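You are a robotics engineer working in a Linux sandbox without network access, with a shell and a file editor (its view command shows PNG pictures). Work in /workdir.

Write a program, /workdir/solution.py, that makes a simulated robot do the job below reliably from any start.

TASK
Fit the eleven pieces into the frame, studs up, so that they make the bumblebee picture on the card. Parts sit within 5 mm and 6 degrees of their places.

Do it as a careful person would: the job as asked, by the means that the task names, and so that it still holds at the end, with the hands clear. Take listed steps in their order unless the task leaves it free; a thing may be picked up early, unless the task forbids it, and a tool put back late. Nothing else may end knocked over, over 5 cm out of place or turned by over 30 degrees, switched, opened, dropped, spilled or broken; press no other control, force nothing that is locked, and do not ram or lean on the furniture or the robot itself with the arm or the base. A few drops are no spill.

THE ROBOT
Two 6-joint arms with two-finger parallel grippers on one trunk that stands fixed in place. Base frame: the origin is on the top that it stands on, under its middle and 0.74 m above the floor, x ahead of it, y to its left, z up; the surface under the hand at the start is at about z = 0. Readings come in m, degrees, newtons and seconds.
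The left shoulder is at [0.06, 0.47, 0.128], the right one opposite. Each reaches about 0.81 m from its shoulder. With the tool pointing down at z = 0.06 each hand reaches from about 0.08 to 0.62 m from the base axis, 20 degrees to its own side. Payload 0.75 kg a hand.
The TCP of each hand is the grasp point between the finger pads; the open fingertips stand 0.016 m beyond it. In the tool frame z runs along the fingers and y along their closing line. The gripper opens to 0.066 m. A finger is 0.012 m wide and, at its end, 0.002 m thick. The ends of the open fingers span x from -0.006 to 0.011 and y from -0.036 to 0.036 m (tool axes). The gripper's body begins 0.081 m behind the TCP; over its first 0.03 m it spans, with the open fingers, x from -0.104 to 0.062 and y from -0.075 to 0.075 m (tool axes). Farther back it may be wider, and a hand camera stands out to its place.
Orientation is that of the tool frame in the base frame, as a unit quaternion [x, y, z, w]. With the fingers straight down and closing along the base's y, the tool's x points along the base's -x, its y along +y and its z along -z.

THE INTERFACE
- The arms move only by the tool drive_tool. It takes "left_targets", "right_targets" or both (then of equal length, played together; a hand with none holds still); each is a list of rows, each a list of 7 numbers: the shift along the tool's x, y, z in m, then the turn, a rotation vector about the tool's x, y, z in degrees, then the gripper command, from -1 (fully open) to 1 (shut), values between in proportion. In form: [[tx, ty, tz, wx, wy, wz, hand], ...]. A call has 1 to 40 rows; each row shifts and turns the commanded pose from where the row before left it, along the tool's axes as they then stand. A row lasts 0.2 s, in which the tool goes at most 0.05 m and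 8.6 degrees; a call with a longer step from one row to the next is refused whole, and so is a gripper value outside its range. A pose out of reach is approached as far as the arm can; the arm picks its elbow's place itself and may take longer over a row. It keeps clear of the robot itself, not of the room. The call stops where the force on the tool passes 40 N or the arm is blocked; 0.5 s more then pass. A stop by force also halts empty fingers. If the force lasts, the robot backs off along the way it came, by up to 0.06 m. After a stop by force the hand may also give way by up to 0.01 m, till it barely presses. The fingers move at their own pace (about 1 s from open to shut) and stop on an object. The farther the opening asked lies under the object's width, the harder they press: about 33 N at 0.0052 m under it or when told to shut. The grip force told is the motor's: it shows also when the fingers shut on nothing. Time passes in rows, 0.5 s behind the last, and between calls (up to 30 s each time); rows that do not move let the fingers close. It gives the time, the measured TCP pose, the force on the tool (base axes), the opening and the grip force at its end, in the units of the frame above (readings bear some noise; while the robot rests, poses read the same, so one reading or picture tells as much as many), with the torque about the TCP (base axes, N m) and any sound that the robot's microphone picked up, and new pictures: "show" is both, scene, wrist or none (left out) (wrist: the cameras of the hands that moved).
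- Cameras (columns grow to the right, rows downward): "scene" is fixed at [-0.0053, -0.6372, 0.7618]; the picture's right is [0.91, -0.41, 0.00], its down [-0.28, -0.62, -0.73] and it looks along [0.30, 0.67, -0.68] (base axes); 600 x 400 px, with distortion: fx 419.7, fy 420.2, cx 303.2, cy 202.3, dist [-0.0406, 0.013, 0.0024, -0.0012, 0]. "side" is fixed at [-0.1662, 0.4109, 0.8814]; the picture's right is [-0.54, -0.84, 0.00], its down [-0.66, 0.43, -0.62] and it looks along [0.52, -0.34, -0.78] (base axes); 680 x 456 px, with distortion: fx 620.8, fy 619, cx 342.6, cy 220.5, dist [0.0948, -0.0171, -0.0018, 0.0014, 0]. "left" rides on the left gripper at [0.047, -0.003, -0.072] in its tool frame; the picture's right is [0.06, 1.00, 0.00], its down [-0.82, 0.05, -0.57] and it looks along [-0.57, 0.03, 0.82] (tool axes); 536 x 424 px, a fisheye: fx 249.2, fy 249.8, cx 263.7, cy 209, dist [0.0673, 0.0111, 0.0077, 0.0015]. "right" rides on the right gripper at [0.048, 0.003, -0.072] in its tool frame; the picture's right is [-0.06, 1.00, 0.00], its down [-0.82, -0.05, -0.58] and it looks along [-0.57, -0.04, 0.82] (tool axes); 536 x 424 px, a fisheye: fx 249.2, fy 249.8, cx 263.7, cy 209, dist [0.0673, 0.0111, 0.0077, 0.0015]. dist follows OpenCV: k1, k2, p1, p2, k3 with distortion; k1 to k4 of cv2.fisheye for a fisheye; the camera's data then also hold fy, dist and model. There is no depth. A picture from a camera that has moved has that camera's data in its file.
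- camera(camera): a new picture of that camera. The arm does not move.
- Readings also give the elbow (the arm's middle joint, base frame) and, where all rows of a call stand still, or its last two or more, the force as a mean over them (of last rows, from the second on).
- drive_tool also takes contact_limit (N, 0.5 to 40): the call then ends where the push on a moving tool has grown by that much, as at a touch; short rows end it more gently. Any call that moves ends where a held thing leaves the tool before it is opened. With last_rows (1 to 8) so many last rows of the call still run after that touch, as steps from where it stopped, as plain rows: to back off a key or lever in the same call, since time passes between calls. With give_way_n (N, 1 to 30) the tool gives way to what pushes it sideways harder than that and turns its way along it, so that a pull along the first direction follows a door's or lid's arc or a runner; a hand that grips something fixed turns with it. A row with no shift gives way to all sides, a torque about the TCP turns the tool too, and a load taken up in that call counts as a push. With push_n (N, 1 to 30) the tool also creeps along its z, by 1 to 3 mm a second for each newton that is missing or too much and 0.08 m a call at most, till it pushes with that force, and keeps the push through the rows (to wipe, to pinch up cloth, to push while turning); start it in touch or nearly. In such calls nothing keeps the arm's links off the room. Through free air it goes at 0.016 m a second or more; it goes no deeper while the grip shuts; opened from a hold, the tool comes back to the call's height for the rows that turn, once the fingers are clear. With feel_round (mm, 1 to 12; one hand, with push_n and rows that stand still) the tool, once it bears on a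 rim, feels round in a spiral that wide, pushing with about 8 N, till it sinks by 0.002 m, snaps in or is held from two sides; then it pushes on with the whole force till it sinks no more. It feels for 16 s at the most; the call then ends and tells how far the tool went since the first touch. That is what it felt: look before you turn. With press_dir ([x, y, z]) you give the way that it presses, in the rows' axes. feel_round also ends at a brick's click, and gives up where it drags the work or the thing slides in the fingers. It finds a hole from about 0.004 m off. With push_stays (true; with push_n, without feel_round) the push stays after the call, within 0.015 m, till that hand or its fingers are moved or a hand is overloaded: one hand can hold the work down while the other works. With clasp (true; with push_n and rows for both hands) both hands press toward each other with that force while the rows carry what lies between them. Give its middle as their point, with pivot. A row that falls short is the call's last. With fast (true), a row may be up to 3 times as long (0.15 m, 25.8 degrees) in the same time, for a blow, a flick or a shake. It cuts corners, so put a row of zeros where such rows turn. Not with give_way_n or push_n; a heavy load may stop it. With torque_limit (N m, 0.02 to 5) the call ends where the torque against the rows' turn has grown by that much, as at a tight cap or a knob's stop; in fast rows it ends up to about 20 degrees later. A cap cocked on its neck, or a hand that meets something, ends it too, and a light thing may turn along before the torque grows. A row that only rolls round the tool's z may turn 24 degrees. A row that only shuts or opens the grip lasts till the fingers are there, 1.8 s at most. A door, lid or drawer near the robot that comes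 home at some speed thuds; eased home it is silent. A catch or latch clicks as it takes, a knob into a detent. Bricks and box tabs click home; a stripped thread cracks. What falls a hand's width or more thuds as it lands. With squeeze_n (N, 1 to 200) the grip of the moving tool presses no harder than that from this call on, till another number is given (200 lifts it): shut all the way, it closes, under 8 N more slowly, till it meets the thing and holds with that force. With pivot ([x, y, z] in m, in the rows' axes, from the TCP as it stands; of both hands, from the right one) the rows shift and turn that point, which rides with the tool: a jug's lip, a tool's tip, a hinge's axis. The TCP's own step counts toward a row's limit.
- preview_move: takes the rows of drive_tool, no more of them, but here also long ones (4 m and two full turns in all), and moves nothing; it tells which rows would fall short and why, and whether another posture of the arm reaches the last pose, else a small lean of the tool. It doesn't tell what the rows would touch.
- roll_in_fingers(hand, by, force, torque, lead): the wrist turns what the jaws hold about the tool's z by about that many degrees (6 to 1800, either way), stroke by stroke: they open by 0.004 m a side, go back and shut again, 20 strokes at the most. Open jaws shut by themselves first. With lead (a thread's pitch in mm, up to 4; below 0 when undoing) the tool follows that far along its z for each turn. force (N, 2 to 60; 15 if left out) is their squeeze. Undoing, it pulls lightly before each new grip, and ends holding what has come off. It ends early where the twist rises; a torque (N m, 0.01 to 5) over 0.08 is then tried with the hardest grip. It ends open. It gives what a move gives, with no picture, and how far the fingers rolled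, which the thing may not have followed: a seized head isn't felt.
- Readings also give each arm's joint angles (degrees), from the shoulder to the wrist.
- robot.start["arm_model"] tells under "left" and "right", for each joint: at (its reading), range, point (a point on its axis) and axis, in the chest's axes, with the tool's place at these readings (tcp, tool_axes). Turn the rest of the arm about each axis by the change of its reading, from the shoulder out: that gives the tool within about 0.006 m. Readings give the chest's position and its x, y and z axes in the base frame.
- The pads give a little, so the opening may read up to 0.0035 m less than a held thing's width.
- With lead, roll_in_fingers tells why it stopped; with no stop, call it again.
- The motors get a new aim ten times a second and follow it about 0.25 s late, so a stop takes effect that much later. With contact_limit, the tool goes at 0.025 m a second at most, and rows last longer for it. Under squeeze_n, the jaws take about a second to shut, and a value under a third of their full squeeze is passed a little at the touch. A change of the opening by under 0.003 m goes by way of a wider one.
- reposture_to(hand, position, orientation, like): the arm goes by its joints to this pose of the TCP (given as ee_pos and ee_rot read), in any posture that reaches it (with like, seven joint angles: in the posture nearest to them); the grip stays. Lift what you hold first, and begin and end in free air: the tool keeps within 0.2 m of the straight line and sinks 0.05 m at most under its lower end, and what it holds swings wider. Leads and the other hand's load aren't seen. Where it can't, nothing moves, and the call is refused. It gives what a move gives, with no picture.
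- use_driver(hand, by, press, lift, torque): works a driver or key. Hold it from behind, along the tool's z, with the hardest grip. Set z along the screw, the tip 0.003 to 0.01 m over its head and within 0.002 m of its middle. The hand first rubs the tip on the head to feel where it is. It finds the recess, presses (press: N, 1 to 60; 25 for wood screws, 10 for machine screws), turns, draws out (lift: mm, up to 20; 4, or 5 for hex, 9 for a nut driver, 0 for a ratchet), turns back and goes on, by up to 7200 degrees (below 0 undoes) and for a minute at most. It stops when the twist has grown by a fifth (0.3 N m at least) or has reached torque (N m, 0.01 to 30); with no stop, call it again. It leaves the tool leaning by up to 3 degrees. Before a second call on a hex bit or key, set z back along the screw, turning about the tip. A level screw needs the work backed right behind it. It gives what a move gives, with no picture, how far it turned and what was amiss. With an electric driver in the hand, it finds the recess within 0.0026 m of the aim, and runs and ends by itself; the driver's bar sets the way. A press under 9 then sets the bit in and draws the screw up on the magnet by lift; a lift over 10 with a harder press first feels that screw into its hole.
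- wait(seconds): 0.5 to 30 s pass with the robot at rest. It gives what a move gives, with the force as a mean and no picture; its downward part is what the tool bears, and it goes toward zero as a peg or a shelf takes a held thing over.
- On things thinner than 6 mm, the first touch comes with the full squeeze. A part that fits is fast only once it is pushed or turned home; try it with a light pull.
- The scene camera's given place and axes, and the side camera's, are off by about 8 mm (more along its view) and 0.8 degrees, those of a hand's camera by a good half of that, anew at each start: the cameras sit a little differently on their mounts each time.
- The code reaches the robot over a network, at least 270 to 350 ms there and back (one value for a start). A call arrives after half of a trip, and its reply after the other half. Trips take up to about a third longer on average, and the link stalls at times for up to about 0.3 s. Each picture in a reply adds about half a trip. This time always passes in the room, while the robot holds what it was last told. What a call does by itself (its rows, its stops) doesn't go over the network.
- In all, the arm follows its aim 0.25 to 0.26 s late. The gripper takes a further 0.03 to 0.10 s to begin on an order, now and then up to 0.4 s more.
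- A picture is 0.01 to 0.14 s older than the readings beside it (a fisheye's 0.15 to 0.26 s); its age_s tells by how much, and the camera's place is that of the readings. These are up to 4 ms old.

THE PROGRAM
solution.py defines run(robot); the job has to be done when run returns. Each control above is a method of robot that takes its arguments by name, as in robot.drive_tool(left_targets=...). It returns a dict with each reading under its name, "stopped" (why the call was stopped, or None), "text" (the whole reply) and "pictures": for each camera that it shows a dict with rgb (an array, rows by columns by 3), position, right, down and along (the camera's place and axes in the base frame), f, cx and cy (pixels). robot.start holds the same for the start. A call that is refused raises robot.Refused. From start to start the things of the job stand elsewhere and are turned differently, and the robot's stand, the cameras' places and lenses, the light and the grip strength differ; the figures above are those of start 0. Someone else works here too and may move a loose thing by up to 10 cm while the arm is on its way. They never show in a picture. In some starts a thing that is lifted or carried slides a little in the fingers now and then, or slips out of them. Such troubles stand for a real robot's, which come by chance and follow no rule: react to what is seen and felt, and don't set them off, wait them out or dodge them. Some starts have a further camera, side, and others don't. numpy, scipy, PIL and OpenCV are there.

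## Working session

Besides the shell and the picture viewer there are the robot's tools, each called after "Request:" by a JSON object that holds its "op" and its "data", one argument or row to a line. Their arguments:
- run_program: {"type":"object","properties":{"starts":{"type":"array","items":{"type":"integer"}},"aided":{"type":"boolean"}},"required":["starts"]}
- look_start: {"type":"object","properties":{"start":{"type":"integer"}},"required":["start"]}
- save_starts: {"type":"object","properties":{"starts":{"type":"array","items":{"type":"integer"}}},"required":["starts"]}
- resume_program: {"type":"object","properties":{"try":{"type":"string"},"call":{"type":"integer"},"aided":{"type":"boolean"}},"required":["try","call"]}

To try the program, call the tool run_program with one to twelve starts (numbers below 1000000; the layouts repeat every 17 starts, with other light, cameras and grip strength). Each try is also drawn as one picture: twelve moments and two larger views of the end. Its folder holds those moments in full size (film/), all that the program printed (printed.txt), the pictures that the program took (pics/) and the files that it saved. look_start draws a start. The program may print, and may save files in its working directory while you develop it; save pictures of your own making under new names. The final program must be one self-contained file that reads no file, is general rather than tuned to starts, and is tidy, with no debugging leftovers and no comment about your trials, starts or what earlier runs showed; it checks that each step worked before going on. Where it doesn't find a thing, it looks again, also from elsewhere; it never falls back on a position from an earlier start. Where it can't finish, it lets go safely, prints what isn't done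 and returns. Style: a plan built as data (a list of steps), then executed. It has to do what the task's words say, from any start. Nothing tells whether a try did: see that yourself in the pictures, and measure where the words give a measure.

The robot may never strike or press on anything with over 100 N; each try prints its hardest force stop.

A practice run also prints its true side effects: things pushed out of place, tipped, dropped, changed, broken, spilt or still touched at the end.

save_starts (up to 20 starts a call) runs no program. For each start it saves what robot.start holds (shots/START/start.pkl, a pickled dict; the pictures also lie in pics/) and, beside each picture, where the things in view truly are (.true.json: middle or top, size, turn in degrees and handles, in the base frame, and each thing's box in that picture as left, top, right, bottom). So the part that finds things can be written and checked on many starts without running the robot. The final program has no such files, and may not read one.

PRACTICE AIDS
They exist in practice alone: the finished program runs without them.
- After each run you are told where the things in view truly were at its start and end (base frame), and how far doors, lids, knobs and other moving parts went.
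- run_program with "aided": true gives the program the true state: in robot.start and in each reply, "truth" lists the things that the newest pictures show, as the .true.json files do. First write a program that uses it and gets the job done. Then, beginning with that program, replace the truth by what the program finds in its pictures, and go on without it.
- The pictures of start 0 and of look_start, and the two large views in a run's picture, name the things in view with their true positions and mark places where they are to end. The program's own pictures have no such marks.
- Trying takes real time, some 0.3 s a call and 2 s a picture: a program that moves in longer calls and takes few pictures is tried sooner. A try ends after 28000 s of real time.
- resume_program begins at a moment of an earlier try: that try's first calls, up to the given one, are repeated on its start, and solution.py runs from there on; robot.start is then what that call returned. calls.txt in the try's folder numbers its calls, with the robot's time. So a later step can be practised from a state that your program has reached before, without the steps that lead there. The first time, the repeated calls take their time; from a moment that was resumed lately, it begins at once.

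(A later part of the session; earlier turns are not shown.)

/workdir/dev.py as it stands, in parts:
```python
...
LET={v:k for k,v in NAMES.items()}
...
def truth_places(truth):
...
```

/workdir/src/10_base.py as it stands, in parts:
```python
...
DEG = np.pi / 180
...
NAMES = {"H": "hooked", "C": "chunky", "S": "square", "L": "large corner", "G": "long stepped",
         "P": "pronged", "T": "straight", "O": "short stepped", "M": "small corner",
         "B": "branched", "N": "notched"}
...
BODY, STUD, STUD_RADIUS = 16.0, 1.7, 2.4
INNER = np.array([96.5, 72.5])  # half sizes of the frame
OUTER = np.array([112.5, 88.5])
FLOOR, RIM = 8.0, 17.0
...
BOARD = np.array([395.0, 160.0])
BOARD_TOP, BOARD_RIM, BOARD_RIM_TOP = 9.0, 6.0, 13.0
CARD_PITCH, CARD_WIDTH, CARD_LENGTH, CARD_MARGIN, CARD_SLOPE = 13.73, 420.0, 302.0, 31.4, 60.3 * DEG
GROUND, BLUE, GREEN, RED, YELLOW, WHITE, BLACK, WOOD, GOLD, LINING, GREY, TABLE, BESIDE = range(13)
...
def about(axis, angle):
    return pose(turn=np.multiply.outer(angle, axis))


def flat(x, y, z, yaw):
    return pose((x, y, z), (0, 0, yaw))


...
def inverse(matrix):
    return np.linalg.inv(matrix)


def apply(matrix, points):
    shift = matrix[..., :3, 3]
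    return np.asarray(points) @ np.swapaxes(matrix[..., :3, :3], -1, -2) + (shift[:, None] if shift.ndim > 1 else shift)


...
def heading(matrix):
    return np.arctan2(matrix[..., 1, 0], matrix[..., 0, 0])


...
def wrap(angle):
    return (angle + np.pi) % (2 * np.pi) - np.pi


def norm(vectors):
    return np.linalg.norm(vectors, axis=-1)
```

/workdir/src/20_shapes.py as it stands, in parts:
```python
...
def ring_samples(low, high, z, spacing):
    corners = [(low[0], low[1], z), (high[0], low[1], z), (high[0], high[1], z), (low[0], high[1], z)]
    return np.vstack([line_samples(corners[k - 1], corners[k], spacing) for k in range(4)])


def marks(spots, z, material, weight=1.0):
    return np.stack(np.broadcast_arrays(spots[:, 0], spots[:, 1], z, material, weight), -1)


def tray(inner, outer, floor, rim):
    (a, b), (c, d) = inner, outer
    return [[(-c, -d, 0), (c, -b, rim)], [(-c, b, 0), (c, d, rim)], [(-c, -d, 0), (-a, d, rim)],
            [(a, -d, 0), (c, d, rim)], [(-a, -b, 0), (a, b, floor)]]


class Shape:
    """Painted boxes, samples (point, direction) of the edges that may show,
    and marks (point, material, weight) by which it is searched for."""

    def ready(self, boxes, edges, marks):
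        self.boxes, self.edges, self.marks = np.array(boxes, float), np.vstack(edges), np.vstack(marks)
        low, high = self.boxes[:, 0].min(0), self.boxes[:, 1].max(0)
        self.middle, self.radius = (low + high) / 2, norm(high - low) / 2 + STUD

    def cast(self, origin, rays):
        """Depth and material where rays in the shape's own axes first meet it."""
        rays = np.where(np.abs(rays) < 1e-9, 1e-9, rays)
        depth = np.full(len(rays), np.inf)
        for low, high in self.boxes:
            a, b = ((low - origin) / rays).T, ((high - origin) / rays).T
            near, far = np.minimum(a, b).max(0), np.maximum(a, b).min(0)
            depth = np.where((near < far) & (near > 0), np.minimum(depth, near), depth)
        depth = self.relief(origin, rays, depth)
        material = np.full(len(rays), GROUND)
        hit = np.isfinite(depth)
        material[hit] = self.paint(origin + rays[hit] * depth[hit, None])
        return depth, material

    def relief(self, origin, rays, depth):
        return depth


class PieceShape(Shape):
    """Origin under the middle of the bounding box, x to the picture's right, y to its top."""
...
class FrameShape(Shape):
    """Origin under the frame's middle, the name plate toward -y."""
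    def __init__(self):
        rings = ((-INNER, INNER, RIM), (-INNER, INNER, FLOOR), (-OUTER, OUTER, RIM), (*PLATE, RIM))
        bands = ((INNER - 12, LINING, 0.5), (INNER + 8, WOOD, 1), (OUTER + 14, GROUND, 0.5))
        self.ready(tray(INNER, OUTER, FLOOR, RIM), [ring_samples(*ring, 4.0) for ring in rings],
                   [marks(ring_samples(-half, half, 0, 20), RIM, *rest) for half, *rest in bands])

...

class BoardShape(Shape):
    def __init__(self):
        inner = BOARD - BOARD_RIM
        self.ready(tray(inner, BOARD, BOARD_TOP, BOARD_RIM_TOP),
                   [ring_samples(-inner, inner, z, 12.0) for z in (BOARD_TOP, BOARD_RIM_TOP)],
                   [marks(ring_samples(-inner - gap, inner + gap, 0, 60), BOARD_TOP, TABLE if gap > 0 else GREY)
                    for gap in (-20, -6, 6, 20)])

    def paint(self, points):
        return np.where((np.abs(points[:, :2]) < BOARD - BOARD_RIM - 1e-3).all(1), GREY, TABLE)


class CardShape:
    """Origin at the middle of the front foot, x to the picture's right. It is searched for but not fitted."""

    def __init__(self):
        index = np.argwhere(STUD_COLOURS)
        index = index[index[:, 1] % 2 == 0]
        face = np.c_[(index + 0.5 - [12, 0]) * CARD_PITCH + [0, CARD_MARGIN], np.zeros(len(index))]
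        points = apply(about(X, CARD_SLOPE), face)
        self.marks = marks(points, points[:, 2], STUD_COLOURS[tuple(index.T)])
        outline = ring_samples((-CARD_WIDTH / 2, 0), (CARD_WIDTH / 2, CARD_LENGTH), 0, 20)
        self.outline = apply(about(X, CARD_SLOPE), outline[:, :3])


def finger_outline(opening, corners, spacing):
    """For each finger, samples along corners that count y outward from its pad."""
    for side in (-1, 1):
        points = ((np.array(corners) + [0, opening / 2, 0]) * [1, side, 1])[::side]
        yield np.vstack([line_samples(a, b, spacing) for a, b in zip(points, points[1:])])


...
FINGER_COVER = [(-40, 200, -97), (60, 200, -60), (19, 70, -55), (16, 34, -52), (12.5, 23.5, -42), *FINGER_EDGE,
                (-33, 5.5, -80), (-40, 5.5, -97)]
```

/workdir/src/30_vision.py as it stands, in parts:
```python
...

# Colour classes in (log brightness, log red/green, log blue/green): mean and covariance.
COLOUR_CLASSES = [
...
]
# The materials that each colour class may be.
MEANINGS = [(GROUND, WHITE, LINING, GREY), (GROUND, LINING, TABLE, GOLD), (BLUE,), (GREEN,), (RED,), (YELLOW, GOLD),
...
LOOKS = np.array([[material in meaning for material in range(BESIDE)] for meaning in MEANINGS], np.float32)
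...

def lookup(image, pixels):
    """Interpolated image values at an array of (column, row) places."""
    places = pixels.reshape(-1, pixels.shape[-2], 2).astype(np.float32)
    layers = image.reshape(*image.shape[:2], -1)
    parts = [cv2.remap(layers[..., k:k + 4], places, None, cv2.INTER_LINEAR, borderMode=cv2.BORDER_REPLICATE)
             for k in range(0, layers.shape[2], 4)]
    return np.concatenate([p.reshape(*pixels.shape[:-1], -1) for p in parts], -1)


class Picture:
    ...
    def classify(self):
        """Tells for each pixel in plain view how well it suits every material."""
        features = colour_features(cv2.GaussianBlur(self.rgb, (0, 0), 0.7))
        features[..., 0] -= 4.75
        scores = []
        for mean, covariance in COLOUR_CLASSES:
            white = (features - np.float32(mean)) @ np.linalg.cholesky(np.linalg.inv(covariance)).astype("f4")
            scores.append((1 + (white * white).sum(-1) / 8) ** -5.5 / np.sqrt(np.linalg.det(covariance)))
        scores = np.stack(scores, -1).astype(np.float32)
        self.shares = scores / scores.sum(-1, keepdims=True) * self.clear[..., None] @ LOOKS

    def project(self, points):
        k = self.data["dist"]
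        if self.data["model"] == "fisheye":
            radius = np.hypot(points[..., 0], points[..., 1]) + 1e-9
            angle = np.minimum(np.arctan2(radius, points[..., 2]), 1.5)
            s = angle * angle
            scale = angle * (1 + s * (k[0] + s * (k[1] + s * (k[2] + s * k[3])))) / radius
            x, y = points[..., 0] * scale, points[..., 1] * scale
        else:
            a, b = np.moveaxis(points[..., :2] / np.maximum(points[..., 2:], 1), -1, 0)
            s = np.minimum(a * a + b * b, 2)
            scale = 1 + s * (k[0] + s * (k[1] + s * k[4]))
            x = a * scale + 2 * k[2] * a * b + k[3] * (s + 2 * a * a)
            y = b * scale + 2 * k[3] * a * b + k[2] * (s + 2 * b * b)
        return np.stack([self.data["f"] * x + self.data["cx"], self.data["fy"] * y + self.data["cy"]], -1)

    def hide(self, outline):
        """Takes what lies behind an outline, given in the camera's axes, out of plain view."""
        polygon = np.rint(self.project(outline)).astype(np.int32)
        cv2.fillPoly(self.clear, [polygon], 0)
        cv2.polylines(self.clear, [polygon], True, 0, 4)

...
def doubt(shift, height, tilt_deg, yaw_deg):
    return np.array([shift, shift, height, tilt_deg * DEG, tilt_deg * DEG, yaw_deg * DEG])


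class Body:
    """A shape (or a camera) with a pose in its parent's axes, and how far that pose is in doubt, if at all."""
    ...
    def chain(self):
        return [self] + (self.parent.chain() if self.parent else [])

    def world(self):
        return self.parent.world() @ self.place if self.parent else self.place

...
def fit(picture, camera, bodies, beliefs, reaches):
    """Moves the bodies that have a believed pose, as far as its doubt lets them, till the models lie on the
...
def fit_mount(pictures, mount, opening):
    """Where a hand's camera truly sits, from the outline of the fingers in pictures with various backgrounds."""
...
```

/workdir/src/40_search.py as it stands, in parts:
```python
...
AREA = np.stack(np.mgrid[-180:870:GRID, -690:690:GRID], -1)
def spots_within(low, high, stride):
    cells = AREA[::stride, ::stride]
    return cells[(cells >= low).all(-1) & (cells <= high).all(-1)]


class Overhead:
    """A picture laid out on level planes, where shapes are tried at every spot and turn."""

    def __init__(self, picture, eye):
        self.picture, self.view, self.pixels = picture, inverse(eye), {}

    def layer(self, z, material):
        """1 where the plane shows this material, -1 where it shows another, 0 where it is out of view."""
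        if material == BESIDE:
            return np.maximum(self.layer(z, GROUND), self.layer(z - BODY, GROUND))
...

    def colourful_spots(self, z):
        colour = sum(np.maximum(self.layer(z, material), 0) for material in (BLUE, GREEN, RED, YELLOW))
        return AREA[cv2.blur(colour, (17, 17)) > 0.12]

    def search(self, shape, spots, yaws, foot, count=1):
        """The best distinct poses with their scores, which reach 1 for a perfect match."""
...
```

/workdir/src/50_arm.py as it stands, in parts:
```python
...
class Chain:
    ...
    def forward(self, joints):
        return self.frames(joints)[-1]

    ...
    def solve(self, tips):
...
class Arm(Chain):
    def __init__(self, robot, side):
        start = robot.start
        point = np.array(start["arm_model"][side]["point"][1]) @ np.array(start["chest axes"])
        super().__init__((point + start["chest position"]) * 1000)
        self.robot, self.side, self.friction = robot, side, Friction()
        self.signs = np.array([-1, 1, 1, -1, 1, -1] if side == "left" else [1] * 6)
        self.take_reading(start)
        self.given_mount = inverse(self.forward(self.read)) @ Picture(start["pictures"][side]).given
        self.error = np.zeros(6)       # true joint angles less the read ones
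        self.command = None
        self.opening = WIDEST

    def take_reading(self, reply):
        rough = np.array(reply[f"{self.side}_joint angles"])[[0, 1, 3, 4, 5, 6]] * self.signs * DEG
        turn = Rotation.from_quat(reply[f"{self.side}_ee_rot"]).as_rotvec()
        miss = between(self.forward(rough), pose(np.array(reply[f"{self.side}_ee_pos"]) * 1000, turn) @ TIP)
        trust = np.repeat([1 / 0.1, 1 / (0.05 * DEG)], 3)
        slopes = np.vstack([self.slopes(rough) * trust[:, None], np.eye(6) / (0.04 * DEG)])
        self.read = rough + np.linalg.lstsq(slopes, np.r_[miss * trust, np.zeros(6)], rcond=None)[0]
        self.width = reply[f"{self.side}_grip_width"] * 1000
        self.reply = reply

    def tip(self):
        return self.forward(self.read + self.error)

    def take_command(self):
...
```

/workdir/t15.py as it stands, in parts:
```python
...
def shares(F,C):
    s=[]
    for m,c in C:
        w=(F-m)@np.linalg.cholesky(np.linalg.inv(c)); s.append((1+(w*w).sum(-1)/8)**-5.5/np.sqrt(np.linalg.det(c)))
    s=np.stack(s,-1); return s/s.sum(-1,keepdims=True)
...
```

```bash
cd /workdir; python3 - <<'E'
s=open('src/30_vision.py').read()
i,j=s.index('# Colour classes in'),s.index('# The materials that each')
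s=s[:i]+'''# Colour classes in (log brightness, log red/green, log blue/green): means, spreads and the three correlations.
COLOUR_CLASSES = [
    ((5.16, 0.02, -0.06), (0.23, 0.028, 0.037), (-0.2, 0.2, -0.2)),
    ((5.27, 0.11, -0.22), (0.16, 0.030, 0.038), (-0.2, 0.2, -0.3)),
    ((4.78, -0.46, 0.28), (0.26, 0.090, 0.049), (0.0, -0.1, -0.6)),
    ((4.50, -0.57, -0.49), (0.28, 0.126, 0.093), (0.2, 0.4, 0.7)),
    ((4.51, 0.89, -0.08), (0.25, 0.164, 0.077), (-0.4, 0.3, -0.3)),
    ((4.80, 0.25, -1.37), (0.28, 0.062, 0.395), (-0.7, 0.7, -0.6)),
    ((4.02, -0.01, -0.05), (0.28, 0.072, 0.095), (0.0, 0.1, -0.7)),
    ((4.60, 0.26, -0.30), (0.26, 0.053, 0.071), (-0.1, 0.2, -0.7)),
]
'''+s[j:]
s=s.replace('''def lookup(image''','''def class_shares(features):
    scores = []
    for mean, spread, (a, b, c) in COLOUR_CLASSES:
        whitener = np.linalg.cholesky(np.linalg.inv(np.outer(spread, spread) * [[1, a, b], [a, 1, c], [b, c, 1]]))
        white = (features - np.float32(mean)) @ whitener.astype(np.float32)
        scores.append((1 + (white * white).sum(-1) / 8) ** -5.5 * float(np.linalg.det(whitener)))
    scores = np.stack(scores, -1)
    return scores / scores.sum(-1, keepdims=True)


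def lookup(image''')
i,j=s.index('        features[..., 0] -= 4.75'),s.index('    def project(')
s=s[:i]+'''        sample, cast = features[self.clear > 0][::50], np.zeros(3, np.float32)
        for _ in range(3):
            pale = class_shares(sample - cast)[:, :2]
            usual = np.float32([mean for mean, *_ in COLOUR_CLASSES[:2]])
            cast = (pale.sum(1) @ sample - pale.sum(0) @ usual) / (pale.sum() + 20)
        self.shares = class_shares(features - cast) * self.clear[..., None] @ LOOKS

'''+s[j:]
s=s.replace("sample, cast = features","sample, tint = features").replace("(sample - cast)","(sample - tint)").replace("            cast = (pale","            tint = (pale").replace("(features - cast)","(features - tint)")
open('src/30_vision.py','w').write(s)

s=open('src/20_shapes.py').read()
i,j=s.index('class BoardShape'),s.index('class CardShape')
s=s[:i]+'''class BoardShape:
    """The grey board under the frame. It is searched for but not fitted."""

    def __init__(self):
        inner = BOARD - BOARD_RIM
        self.marks = np.vstack([marks(ring_samples(-inner - gap, inner + gap, 0, 50), BOARD_TOP, material)
                                for gap, material in ((-20, GREY), (-6, GREY), (6, TABLE), (20, TABLE))])


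'''+s[j:]
i,j=s.index('def tray('),s.index('class Shape:')
s=s[:i]+s[j:]
s=s.replace('''        rings = ((-INNER''','''        (a, b), (c, d) = INNER, OUTER
        boxes = [[(-c, -d, 0), (c, -b, RIM)], [(-c, b, 0), (c, d, RIM)], [(-c, -d, 0), (-a, d, RIM)],
                 [(a, -d, 0), (c, d, RIM)], [(-a, -b, 0), (a, b, FLOOR)]]
        rings = ((-INNER''').replace("tray(INNER, OUTER, FLOOR, RIM)","boxes")
open('src/20_shapes.py','w').write(s)
s=open('src/10_base.py').read()
s=s.replace("BOARD_TOP, BOARD_RIM, BOARD_RIM_TOP = 9.0, 6.0, 13.0","BOARD_TOP, BOARD_RIM = 9.0, 6.0")
open('src/10_base.py','w').write(s)

s=open('src/40_search.py').read()
i,j=s.index('    """A picture laid out'),s.index('    def colourful_spots')
s=s[:i]+'''    """Pictures laid out on level planes, where shapes are tried at every spot and turn."""

    def __init__(self, pictures):
        self.pictures, self.pixels = pictures, {}

    def layer(self, z, material):
        """1 where the plane shows this material, -1 where it shows another, 0 where it is out of view."""
        if material == BESIDE:
            return np.maximum(self.layer(z, GROUND), self.layer(z - BODY, GROUND))
        if z not in self.pixels:
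            self.pixels[z] = [picture.project(apply(inverse(picture.eye), np.insert(AREA, 2, z, -1))).astype(np.float32)
                              for picture in self.pictures]
        suits, seen = np.moveaxis(sum(lookup(np.dstack([picture.shares[..., material], picture.clear]), pixels)
                                      for picture, pixels in zip(self.pictures, self.pixels[z])), -1, 0)
        return (2 * suits - seen) / np.maximum(seen, 1)

'''+s[j:]
open('src/40_search.py','w').write(s)

s=open('src/50_arm.py').read()
s=s.replace('''        self.take_reading(start)
        self.given_mount = inverse(self.forward(self.read)) @ Picture(start["pictures"][side]).given
        self.error = np.zeros(6)       # true joint angles less the read ones
''','''        self.error = np.zeros(6)       # true joint angles less the read ones
        self.hand = Body(None)
        self.take_reading(start)
        self.given_mount = inverse(self.tip()) @ Picture(start["pictures"][side]).given
        self.camera = Body(None, self.given_mount, parent=self.hand)
        slopes = self.slopes(self.read)[:3] / 7
        self.covariance, self.last_seen = np.linalg.inv(np.eye(6) / (3 * DEG) ** 2 + slopes.T @ slopes), self.read
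''')
s=s.replace('''        self.reply = reply

    def tip(self):
        return self.forward(self.read + self.error)
''','''        self.hand.place = self.tip()
        self.reply = reply

    def tip(self):
        return self.forward(self.read + self.error)

    def photograph(self):
        picture = Picture(self.robot.camera(camera=self.side)["pictures"][self.side])
        self.read = picture.read = self.solve(picture.given @ inverse(self.given_mount))
        picture.opening = self.width
        return picture

    def expect(self, joints):
        """Puts the hand where these readings place it, in more doubt the farther it went since it last saw."""
        slopes = self.slopes(joints + self.error)
        gone = np.clip(norm(joints - self.last_seen), 0.01, 1)
        self.hand.place = self.forward(joints + self.error)
        self.hand.doubt = slopes @ self.covariance @ slopes.T + gone * np.diag(doubt(2, 1.5, 0.5, 0.4) ** 2)

    def correct(self, joints):
        """Takes over where a picture has shown the hand to be."""
        self.error = wrap(self.solve(self.hand.place) - joints)
        back = np.linalg.inv(self.slopes(joints + self.error))
        self.covariance, self.last_seen = back @ self.hand.covariance @ back.T, joints
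''')
open('src/50_arm.py','w').write(s)
E
cat > src/60_scene.py <<'E'
# ---------------------------------------------------------------- what lies where

JUST_FOUND = doubt(30, 5, 0.3, 10)
LYING = doubt(1.5, 1, 0.3, 1)
STANDING_STILL = doubt(0.2, 0.05, 0.03, 0.08)
SEATED = doubt(0.6, 0.3, 0.4, 0.7)
ANYHOW = doubt(6, 6, 6, 6)
WIDE, NARROW = (9, 6, 3, 0, 0), (5, 3, 0, 0)


def shows(counts):
    """Whether enough of a model's edges were met."""
    return (counts[..., 1] >= 20) & (counts[..., 1] >= 0.62 * counts[..., 0])


class Scene:
    def __init__(self):
        self.pieces = {letter: Body(PieceShape(letter), name=f"{name} piece") for letter, name in NAMES.items()}
        self.frame = Body(FrameShape(), name="frame")
        self.card, self.board = Body(CardShape(), name="card"), Body(BoardShape(), name="board")
        self.plate_votes = 0.0

    def known(self):
        return [body for body in [self.frame, *self.pieces.values()] if body.place is not None]

    def prepare(self, arm, picture):
        arm.expect(picture.read)
        picture.eye = arm.camera.world()
        for outline in finger_outline(picture.opening, FINGER_COVER, 4):
            picture.hide(apply(inverse(arm.camera.place), outline[:, :3]))
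        if self.card.place is not None:
            picture.hide(apply(inverse(picture.eye) @ self.card.place, self.card.shape.outline))
        picture.classify()

    def match(self, arm, picture, bodies, starts, reaches):
        """Fits the hand and the bodies together, leaving out those that fail. Gives the ones that show and
        the ones that should but do not."""
        failed, beliefs = [], {link: link.place for body in [arm.hand, *bodies] for link in body.chain()}
        while bodies:
            for body in beliefs:
                body.place = starts.get(body, beliefs[body]) if body not in failed else beliefs[body]
            counts = fit(picture, arm.camera, bodies, beliefs, reaches)
            bad = [body for body, count in zip(bodies, counts) if count[0] >= 30 and not shows(count)]
            if not bad and shows(counts).any():
                arm.correct(picture.read)
                picture.eye = arm.camera.world()
                return [body for body, count in zip(bodies, counts) if shows(count)], failed
            failed += bad
            bodies = [body for body in bodies if bad and body not in bad]
        for body in beliefs:
            body.place = beliefs[body]
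        return [], failed

    def find(self, arm, picture, overhead, body, others, feet=(4,)):
        """Searches the whole picture for a body. Gives a pose that its edges confirm, or None."""
        if body is self.frame:
            tries = overhead.search(body.shape, spots_within((110, -260), (560, 260), 2), np.arange(0, 180, 3) * DEG,
                                    BOARD_TOP, 2)
        else:
            tries = sum((overhead.search(body.shape, overhead.colourful_spots(foot + BODY),
                                         np.arange(0, 360, 7.5) * DEG, foot, 3) for foot in feet), [])
        for score, place in sorted(tries, key=lambda entry: -entry[0]):
            if score < 0.2:
                break
            trial = Body(body.shape, place, ANYHOW)
            counts = fit(picture, Body(None, picture.eye), [trial], {trial: place}, (6, 4, 2, 0, 0))[0]
            if DEBUG: DEBUG.append((body.name, score, counts, trial.place))
            if shows(counts) and counts[1] >= 35 and not any(overlap(trial, other) for other in others):
                return trial.place
        return None

    def survey(self, arm, picture):
        """Looks for everything in a picture taken from high up."""
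        self.prepare(arm, picture)
        overhead, starts = Overhead([picture]), {}
        for body in [self.frame, *self.pieces.values()]:
            place = self.find(arm, picture, overhead, body, [])
            if place is None:
                continue
            if body is self.frame and body.place is not None and abs(wrap(heading(place) - heading(body.place))) > np.pi / 2:
                place = place @ about(Z, np.pi)
            if body.place is None:
                body.place = flat(*place[:2, 3], BOARD_TOP if body is self.frame else 5, heading(place))
                body.doubt = JUST_FOUND * ([1, 1, 0.02, 1, 1, 1] if body is self.frame else 1)
            starts[body] = place
        seen, failed = self.match(arm, picture, list(starts), starts, (3, 0, 0, 0))
        for body in seen:
            body.doubt = np.minimum(body.doubt, LYING)
        return seen


def overlap(a, b):
    return False
DEBUG = [0]
E
cat > t16.py <<'E'
from dev import *
import dev
ALL=[]
for f in sorted(glob.glob('runs/00[78]*/log.pkl'))[int(sys.argv[1])::2]:
    log=pickle.load(open(f,'rb'))
    class R: start=log[0]['start']
    TR=truth_places(sum((e['truth'] for e in log[::-1] if e.get('truth')),[]))
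    S=Scene(); P=[]; t=time.time()
    for s in ('right','left'):
        a=Arm(R,s); L=[e for e in log if e['tag']=='survey' and e['side']==s]; pics=[]
        for e in L:
            p=Picture(e['pic']); p.read=a.solve(p.given@inverse(a.given_mount)); p.opening=66; p.truth=truth_places(e['truth']); pics.append(p)
        a.camera.place,q=fit_mount(pics,a.given_mount,66.)
        for p in [pics[i] for i in (1,3,0,2)]:
            del DEBUG[1:]; seen=S.survey(a,p); P.append(p); TR.update(p.truth)
            for n,sc,c,pl in DEBUG[1:]:
                k=LET.get(n[:-6],'F'); d=inverse(TR[k])@pl; ALL.append((k,sc,*c,norm(d[:2,3])<60 and abs(np.sin(heading(d)*(1 if k=='F' else .5)))<.15))
            #print(s,''.join(LET.get(b.name[:-6],'F') for b in seen),a.error/DEG)
    t1=time.time(); O=Overhead(P)
    sc,S.board.place=O.search(S.board.shape,spots_within((130,-150),(480,150),2),np.arange(-110,-70,1.5)*DEG,0)[0]
    sc2,S.card.place=O.search(S.card.shape,spots_within((300,-200),(680,200),1),np.arange(-120,-60,1.5)*DEG,0)[0]
    print(f,'%.1f %.1f s'%(t1-t,time.time()-t1),'board %.2f card %.2f'%(sc,sc2))
    print('  ',' '.join('%s(%.0f,%.0f,%.0f,%.0f)'%(k,*(b.place-TR[k])[:3,3],wrap(heading(b.place)-heading(TR[k]))/DEG) if b.place is not None and k in TR else k+' ---' for k,b in [('F',S.frame),*S.pieces.items(),('board',S.board),('card',S.card)]))
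pickle.dump(ALL,open('find%s.pkl'%sys.argv[1],'wb'))
E
export OMP_NUM_THREADS=1 OPENBLAS_NUM_THREADS=1; python3 t16.py 0 > o0.txt 2>&1 & python3 t16.py 1 > o1.txt 2>&1; wait; cat o0.txt o1.txt; python3 - <<'E'
import pickle,numpy as np
A=pickle.load(open('/workdir/find0.pkl','rb'))+pickle.load(open('/workdir/find1.pkl','rb'))
print('false',sorted([(round(m/max(e,1),2),k,round(float(s),2),int(m)) for k,s,e,m,t in A if not t and m>=20])[::-1][:25].__repr__().replace('np.float64',''))
print('true',sorted([(round(m/max(e,1),2),k,round(float(s),2),int(m)) for k,s,e,m,t in A if t and m>=20])[:25].__repr__().replace('np.float64',''))
print(np.percentile([m/e for k,s,e,m,t in A if t and m>=20],[5,10,25,50]))
E
```

```text
runs/007_start16/log.pkl 12.2 1.2 s board 0.65 card 0.57
   F(-15,4,-0,2) H(-27,-26,0,3) C(3,1,3,3) S(-28,-4,10,3) L(-3,-6,3,4) G(-4,-13,-2,3) P(-22,-10,12,2) T(-3,4,0,4) O(-250,4,6,3) M(-20,-30,1,3) B(-30,-0,1,2) N(-26,-8,12,2) board(-15,1,0,4) card(-8,11,0,4)
runs/008_start10/log.pkl 11.7 1.0 s board 0.80 card 0.69
   F(-11,-2,-0,-178) H(-21,1,-0,2) C(1,-10,1,1) S(-18,-4,4,2) L(0,8,2,2) G(-0,-4,3,2) P(84,136,-1,-178) T(-8,3,-2,2) O(-1,-2,2,2) M(-18,1,5,2) B(-21,4,-2,3) N(-21,-0,1,2) board(-9,-1,0,2) card(2,5,0,3)
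runs/008_start14/log.pkl 13.1 1.0 s board 0.67 card 0.58
   F(8,-10,0,179) H(15,-14,5,-1) C(7,-2,0,-2) S(13,-13,5,-1) L(7,-15,-1,-1) G(7,-13,-7,-1) P(16,-10,-1,-1) T(9,-8,-3,-1) O(2,-3,1,-1) M(11,-7,2,-1) B(13,-8,2,-1) N(15,-9,0,-1) board(9,-11,0,-2) card(20,-12,0,-2)
runs/008_start8/log.pkl 11.7 1.1 s board 0.74 card 0.57
   F(9,4,-0,-1) H(15,2,2,-1) C(6,12,5,-1) S(9,11,4,-1) L(-1,1,1,-1) G(1,12,4,-1) P(14,7,6,-2) T(6,5,-1,-2) O(2,7,2,-1) M(12,5,4,-1) B(16,4,5,-1) N(14,9,3,-1) board(11,7,0,-2) card(19,1,0,-3)
runs/007_start2/log.pkl 11.7 1.2 s board 0.77 card 0.63
   F(14,-5,-0,-2) H(24,-8,10,-2) C(7,9,-1,-1) S(16,2,4,-2) L(4,-3,-2,-3) G(7,1,-0,-3) P(18,-3,5,-1) T(6,-8,-2,-2) O(7,-4,-1,-2) M(19,-7,5,-2) B(21,-6,8,-2) N(21,1,6,-1) board(17,1,0,-2) card(25,-8,0,-3)
runs/008_start13/log.pkl 12.7 1.0 s board 0.80 card 0.62
   F(-2,2,-0,-0) H(-4,1,1,1) C(-0,-5,4,0) S(-3,0,1,0) L(-61,660,1,0) G(0,-2,4,0) P(-4,1,-0,0) T(0,-2,1,-0) O(0,-1,4,1) M(-7,1,0,0) B(-6,1,0,1) N(-4,0,-2,0) board(-3,1,0,1) card(8,3,0,1)
runs/008_start5/log.pkl 11.7 1.1 s board 0.64 card 0.47
   F(20,-4,0,178) H(24,-5,2,-1) C(10,1,11,-2) S(23,-1,-1,-1) L(7,-1,14,-2) G(8,-12,11,-3) P(23,-4,1,-1) T(-53,9,4,-70) O(13,-3,10,-2) M(23,-5,3,-1) B(24,-3,1,-1) N(25,-2,0,-1) board(18,-5,0,-2) card(33,-8,0,0)
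runs/008_start9/log.pkl 11.7 1.0 s board 0.68 card 0.64
   F(6,-4,-0,179) H(9,-5,-0,-0) C(4,-2,5,-0) S(8,-3,1,-1) L(1,-5,5,-1) G(301,72,100,-12) P(8,-5,1,-1) T(3,-6,3,-1) O(1,-5,5,-1) M(8,-2,0,-0) B(7,-2,3,-0) N(9,-4,1,-1) board(5,-5,0,-1) card(18,-3,0,-1)
false [((1.0), 'T', 0.49, 75), ((1.0), 'L', 0.26, 29), ((1.0), 'L', 0.24, 25), ((1.0), 'H', 0.28, 21), ((1.0), 'F', 0.27, 31), ((0.97), 'L', 0.65, 73), ((0.97), 'L', 0.22, 29), ((0.97), 'H', 0.45, 28), ((0.96), 'S', 0.4, 22), ((0.96), 'P', 0.24, 26), ((0.96), 'O', 0.32, 47), ((0.96), 'F', 0.28, 82), ((0.94), 'L', 0.26, 33), ((0.93), 'T', 0.48, 42), ((0.91), 'P', 0.23, 21), ((0.91), 'P', 0.23, 21), ((0.89), 'P', 0.26, 25), ((0.89), 'L', 0.25, 25), ((0.88), 'S', 0.36, 23), ((0.88), 'P', 0.23, 28), ((0.88), 'P', 0.21, 35), ((0.88), 'M', 0.52, 30), ((0.88), 'H', 0.33, 30), ((0.88), 'G', 0.23, 22), ((0.86), 'H', 0.29, 37)]
true [((0.54), 'H', 0.53, 37), ((0.61), 'T', 0.26, 61), ((0.69), 'M', 0.71, 41), ((0.69), 'S', 0.73, 68), ((0.7), 'O', 0.25, 57), ((0.71), 'F', 0.33, 98), ((0.74), 'F', 0.76, 232), ((0.77), 'T', 0.44, 80), ((0.79), 'F', 0.27, 58), ((0.79), 'F', 0.47, 155), ((0.79), 'T', 0.58, 109), ((0.8), 'T', 0.5, 47), ((0.81), 'F', 0.72, 250), ((0.82), 'C', 0.65, 82), ((0.83), 'M', 0.45, 20), ((0.83), 'T', 0.68, 83), ((0.84), 'H', 0.36, 21), ((0.84), 'O', 0.49, 83), ((0.85), 'F', 0.44, 88), ((0.85), 'H', 0.59, 55), ((0.85), 'H', 0.64, 81), ((0.85), 'S', 0.91, 71), ((0.85), 'T', 0.6, 137), ((0.86), 'F', 0.82, 296), ((0.86), 'G', 0.68, 107)]
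[0.83894949 0.86571295 0.92078274 0.96      ]
```

```bash
cd /workdir; ls; wc -l src/*.py
```

```text
__pycache__
cam0.py
colours.pkl
design.py
dev.py
find0.pkl
find1.pkl
fing0.py
fing1.py
fingdata.pkl
kin0.py
mont.py
o0.txt
o1.txt
p.out
pics
runs
shots
solution.py
src
start0
t1.pkl
t1.py
t10.py
t11.py
t12.py
t13.py
t14.py
t15.py
t16.py
t2.py
t3.py
t4.py
t5.py
t6.py
t7.py
t8.py
t9.py
tab.py
view
  117 src/10_base.py
  152 src/20_shapes.py
  266 src/30_vision.py
   50 src/40_search.py
  215 src/50_arm.py
   94 src/60_scene.py
  894 total
```

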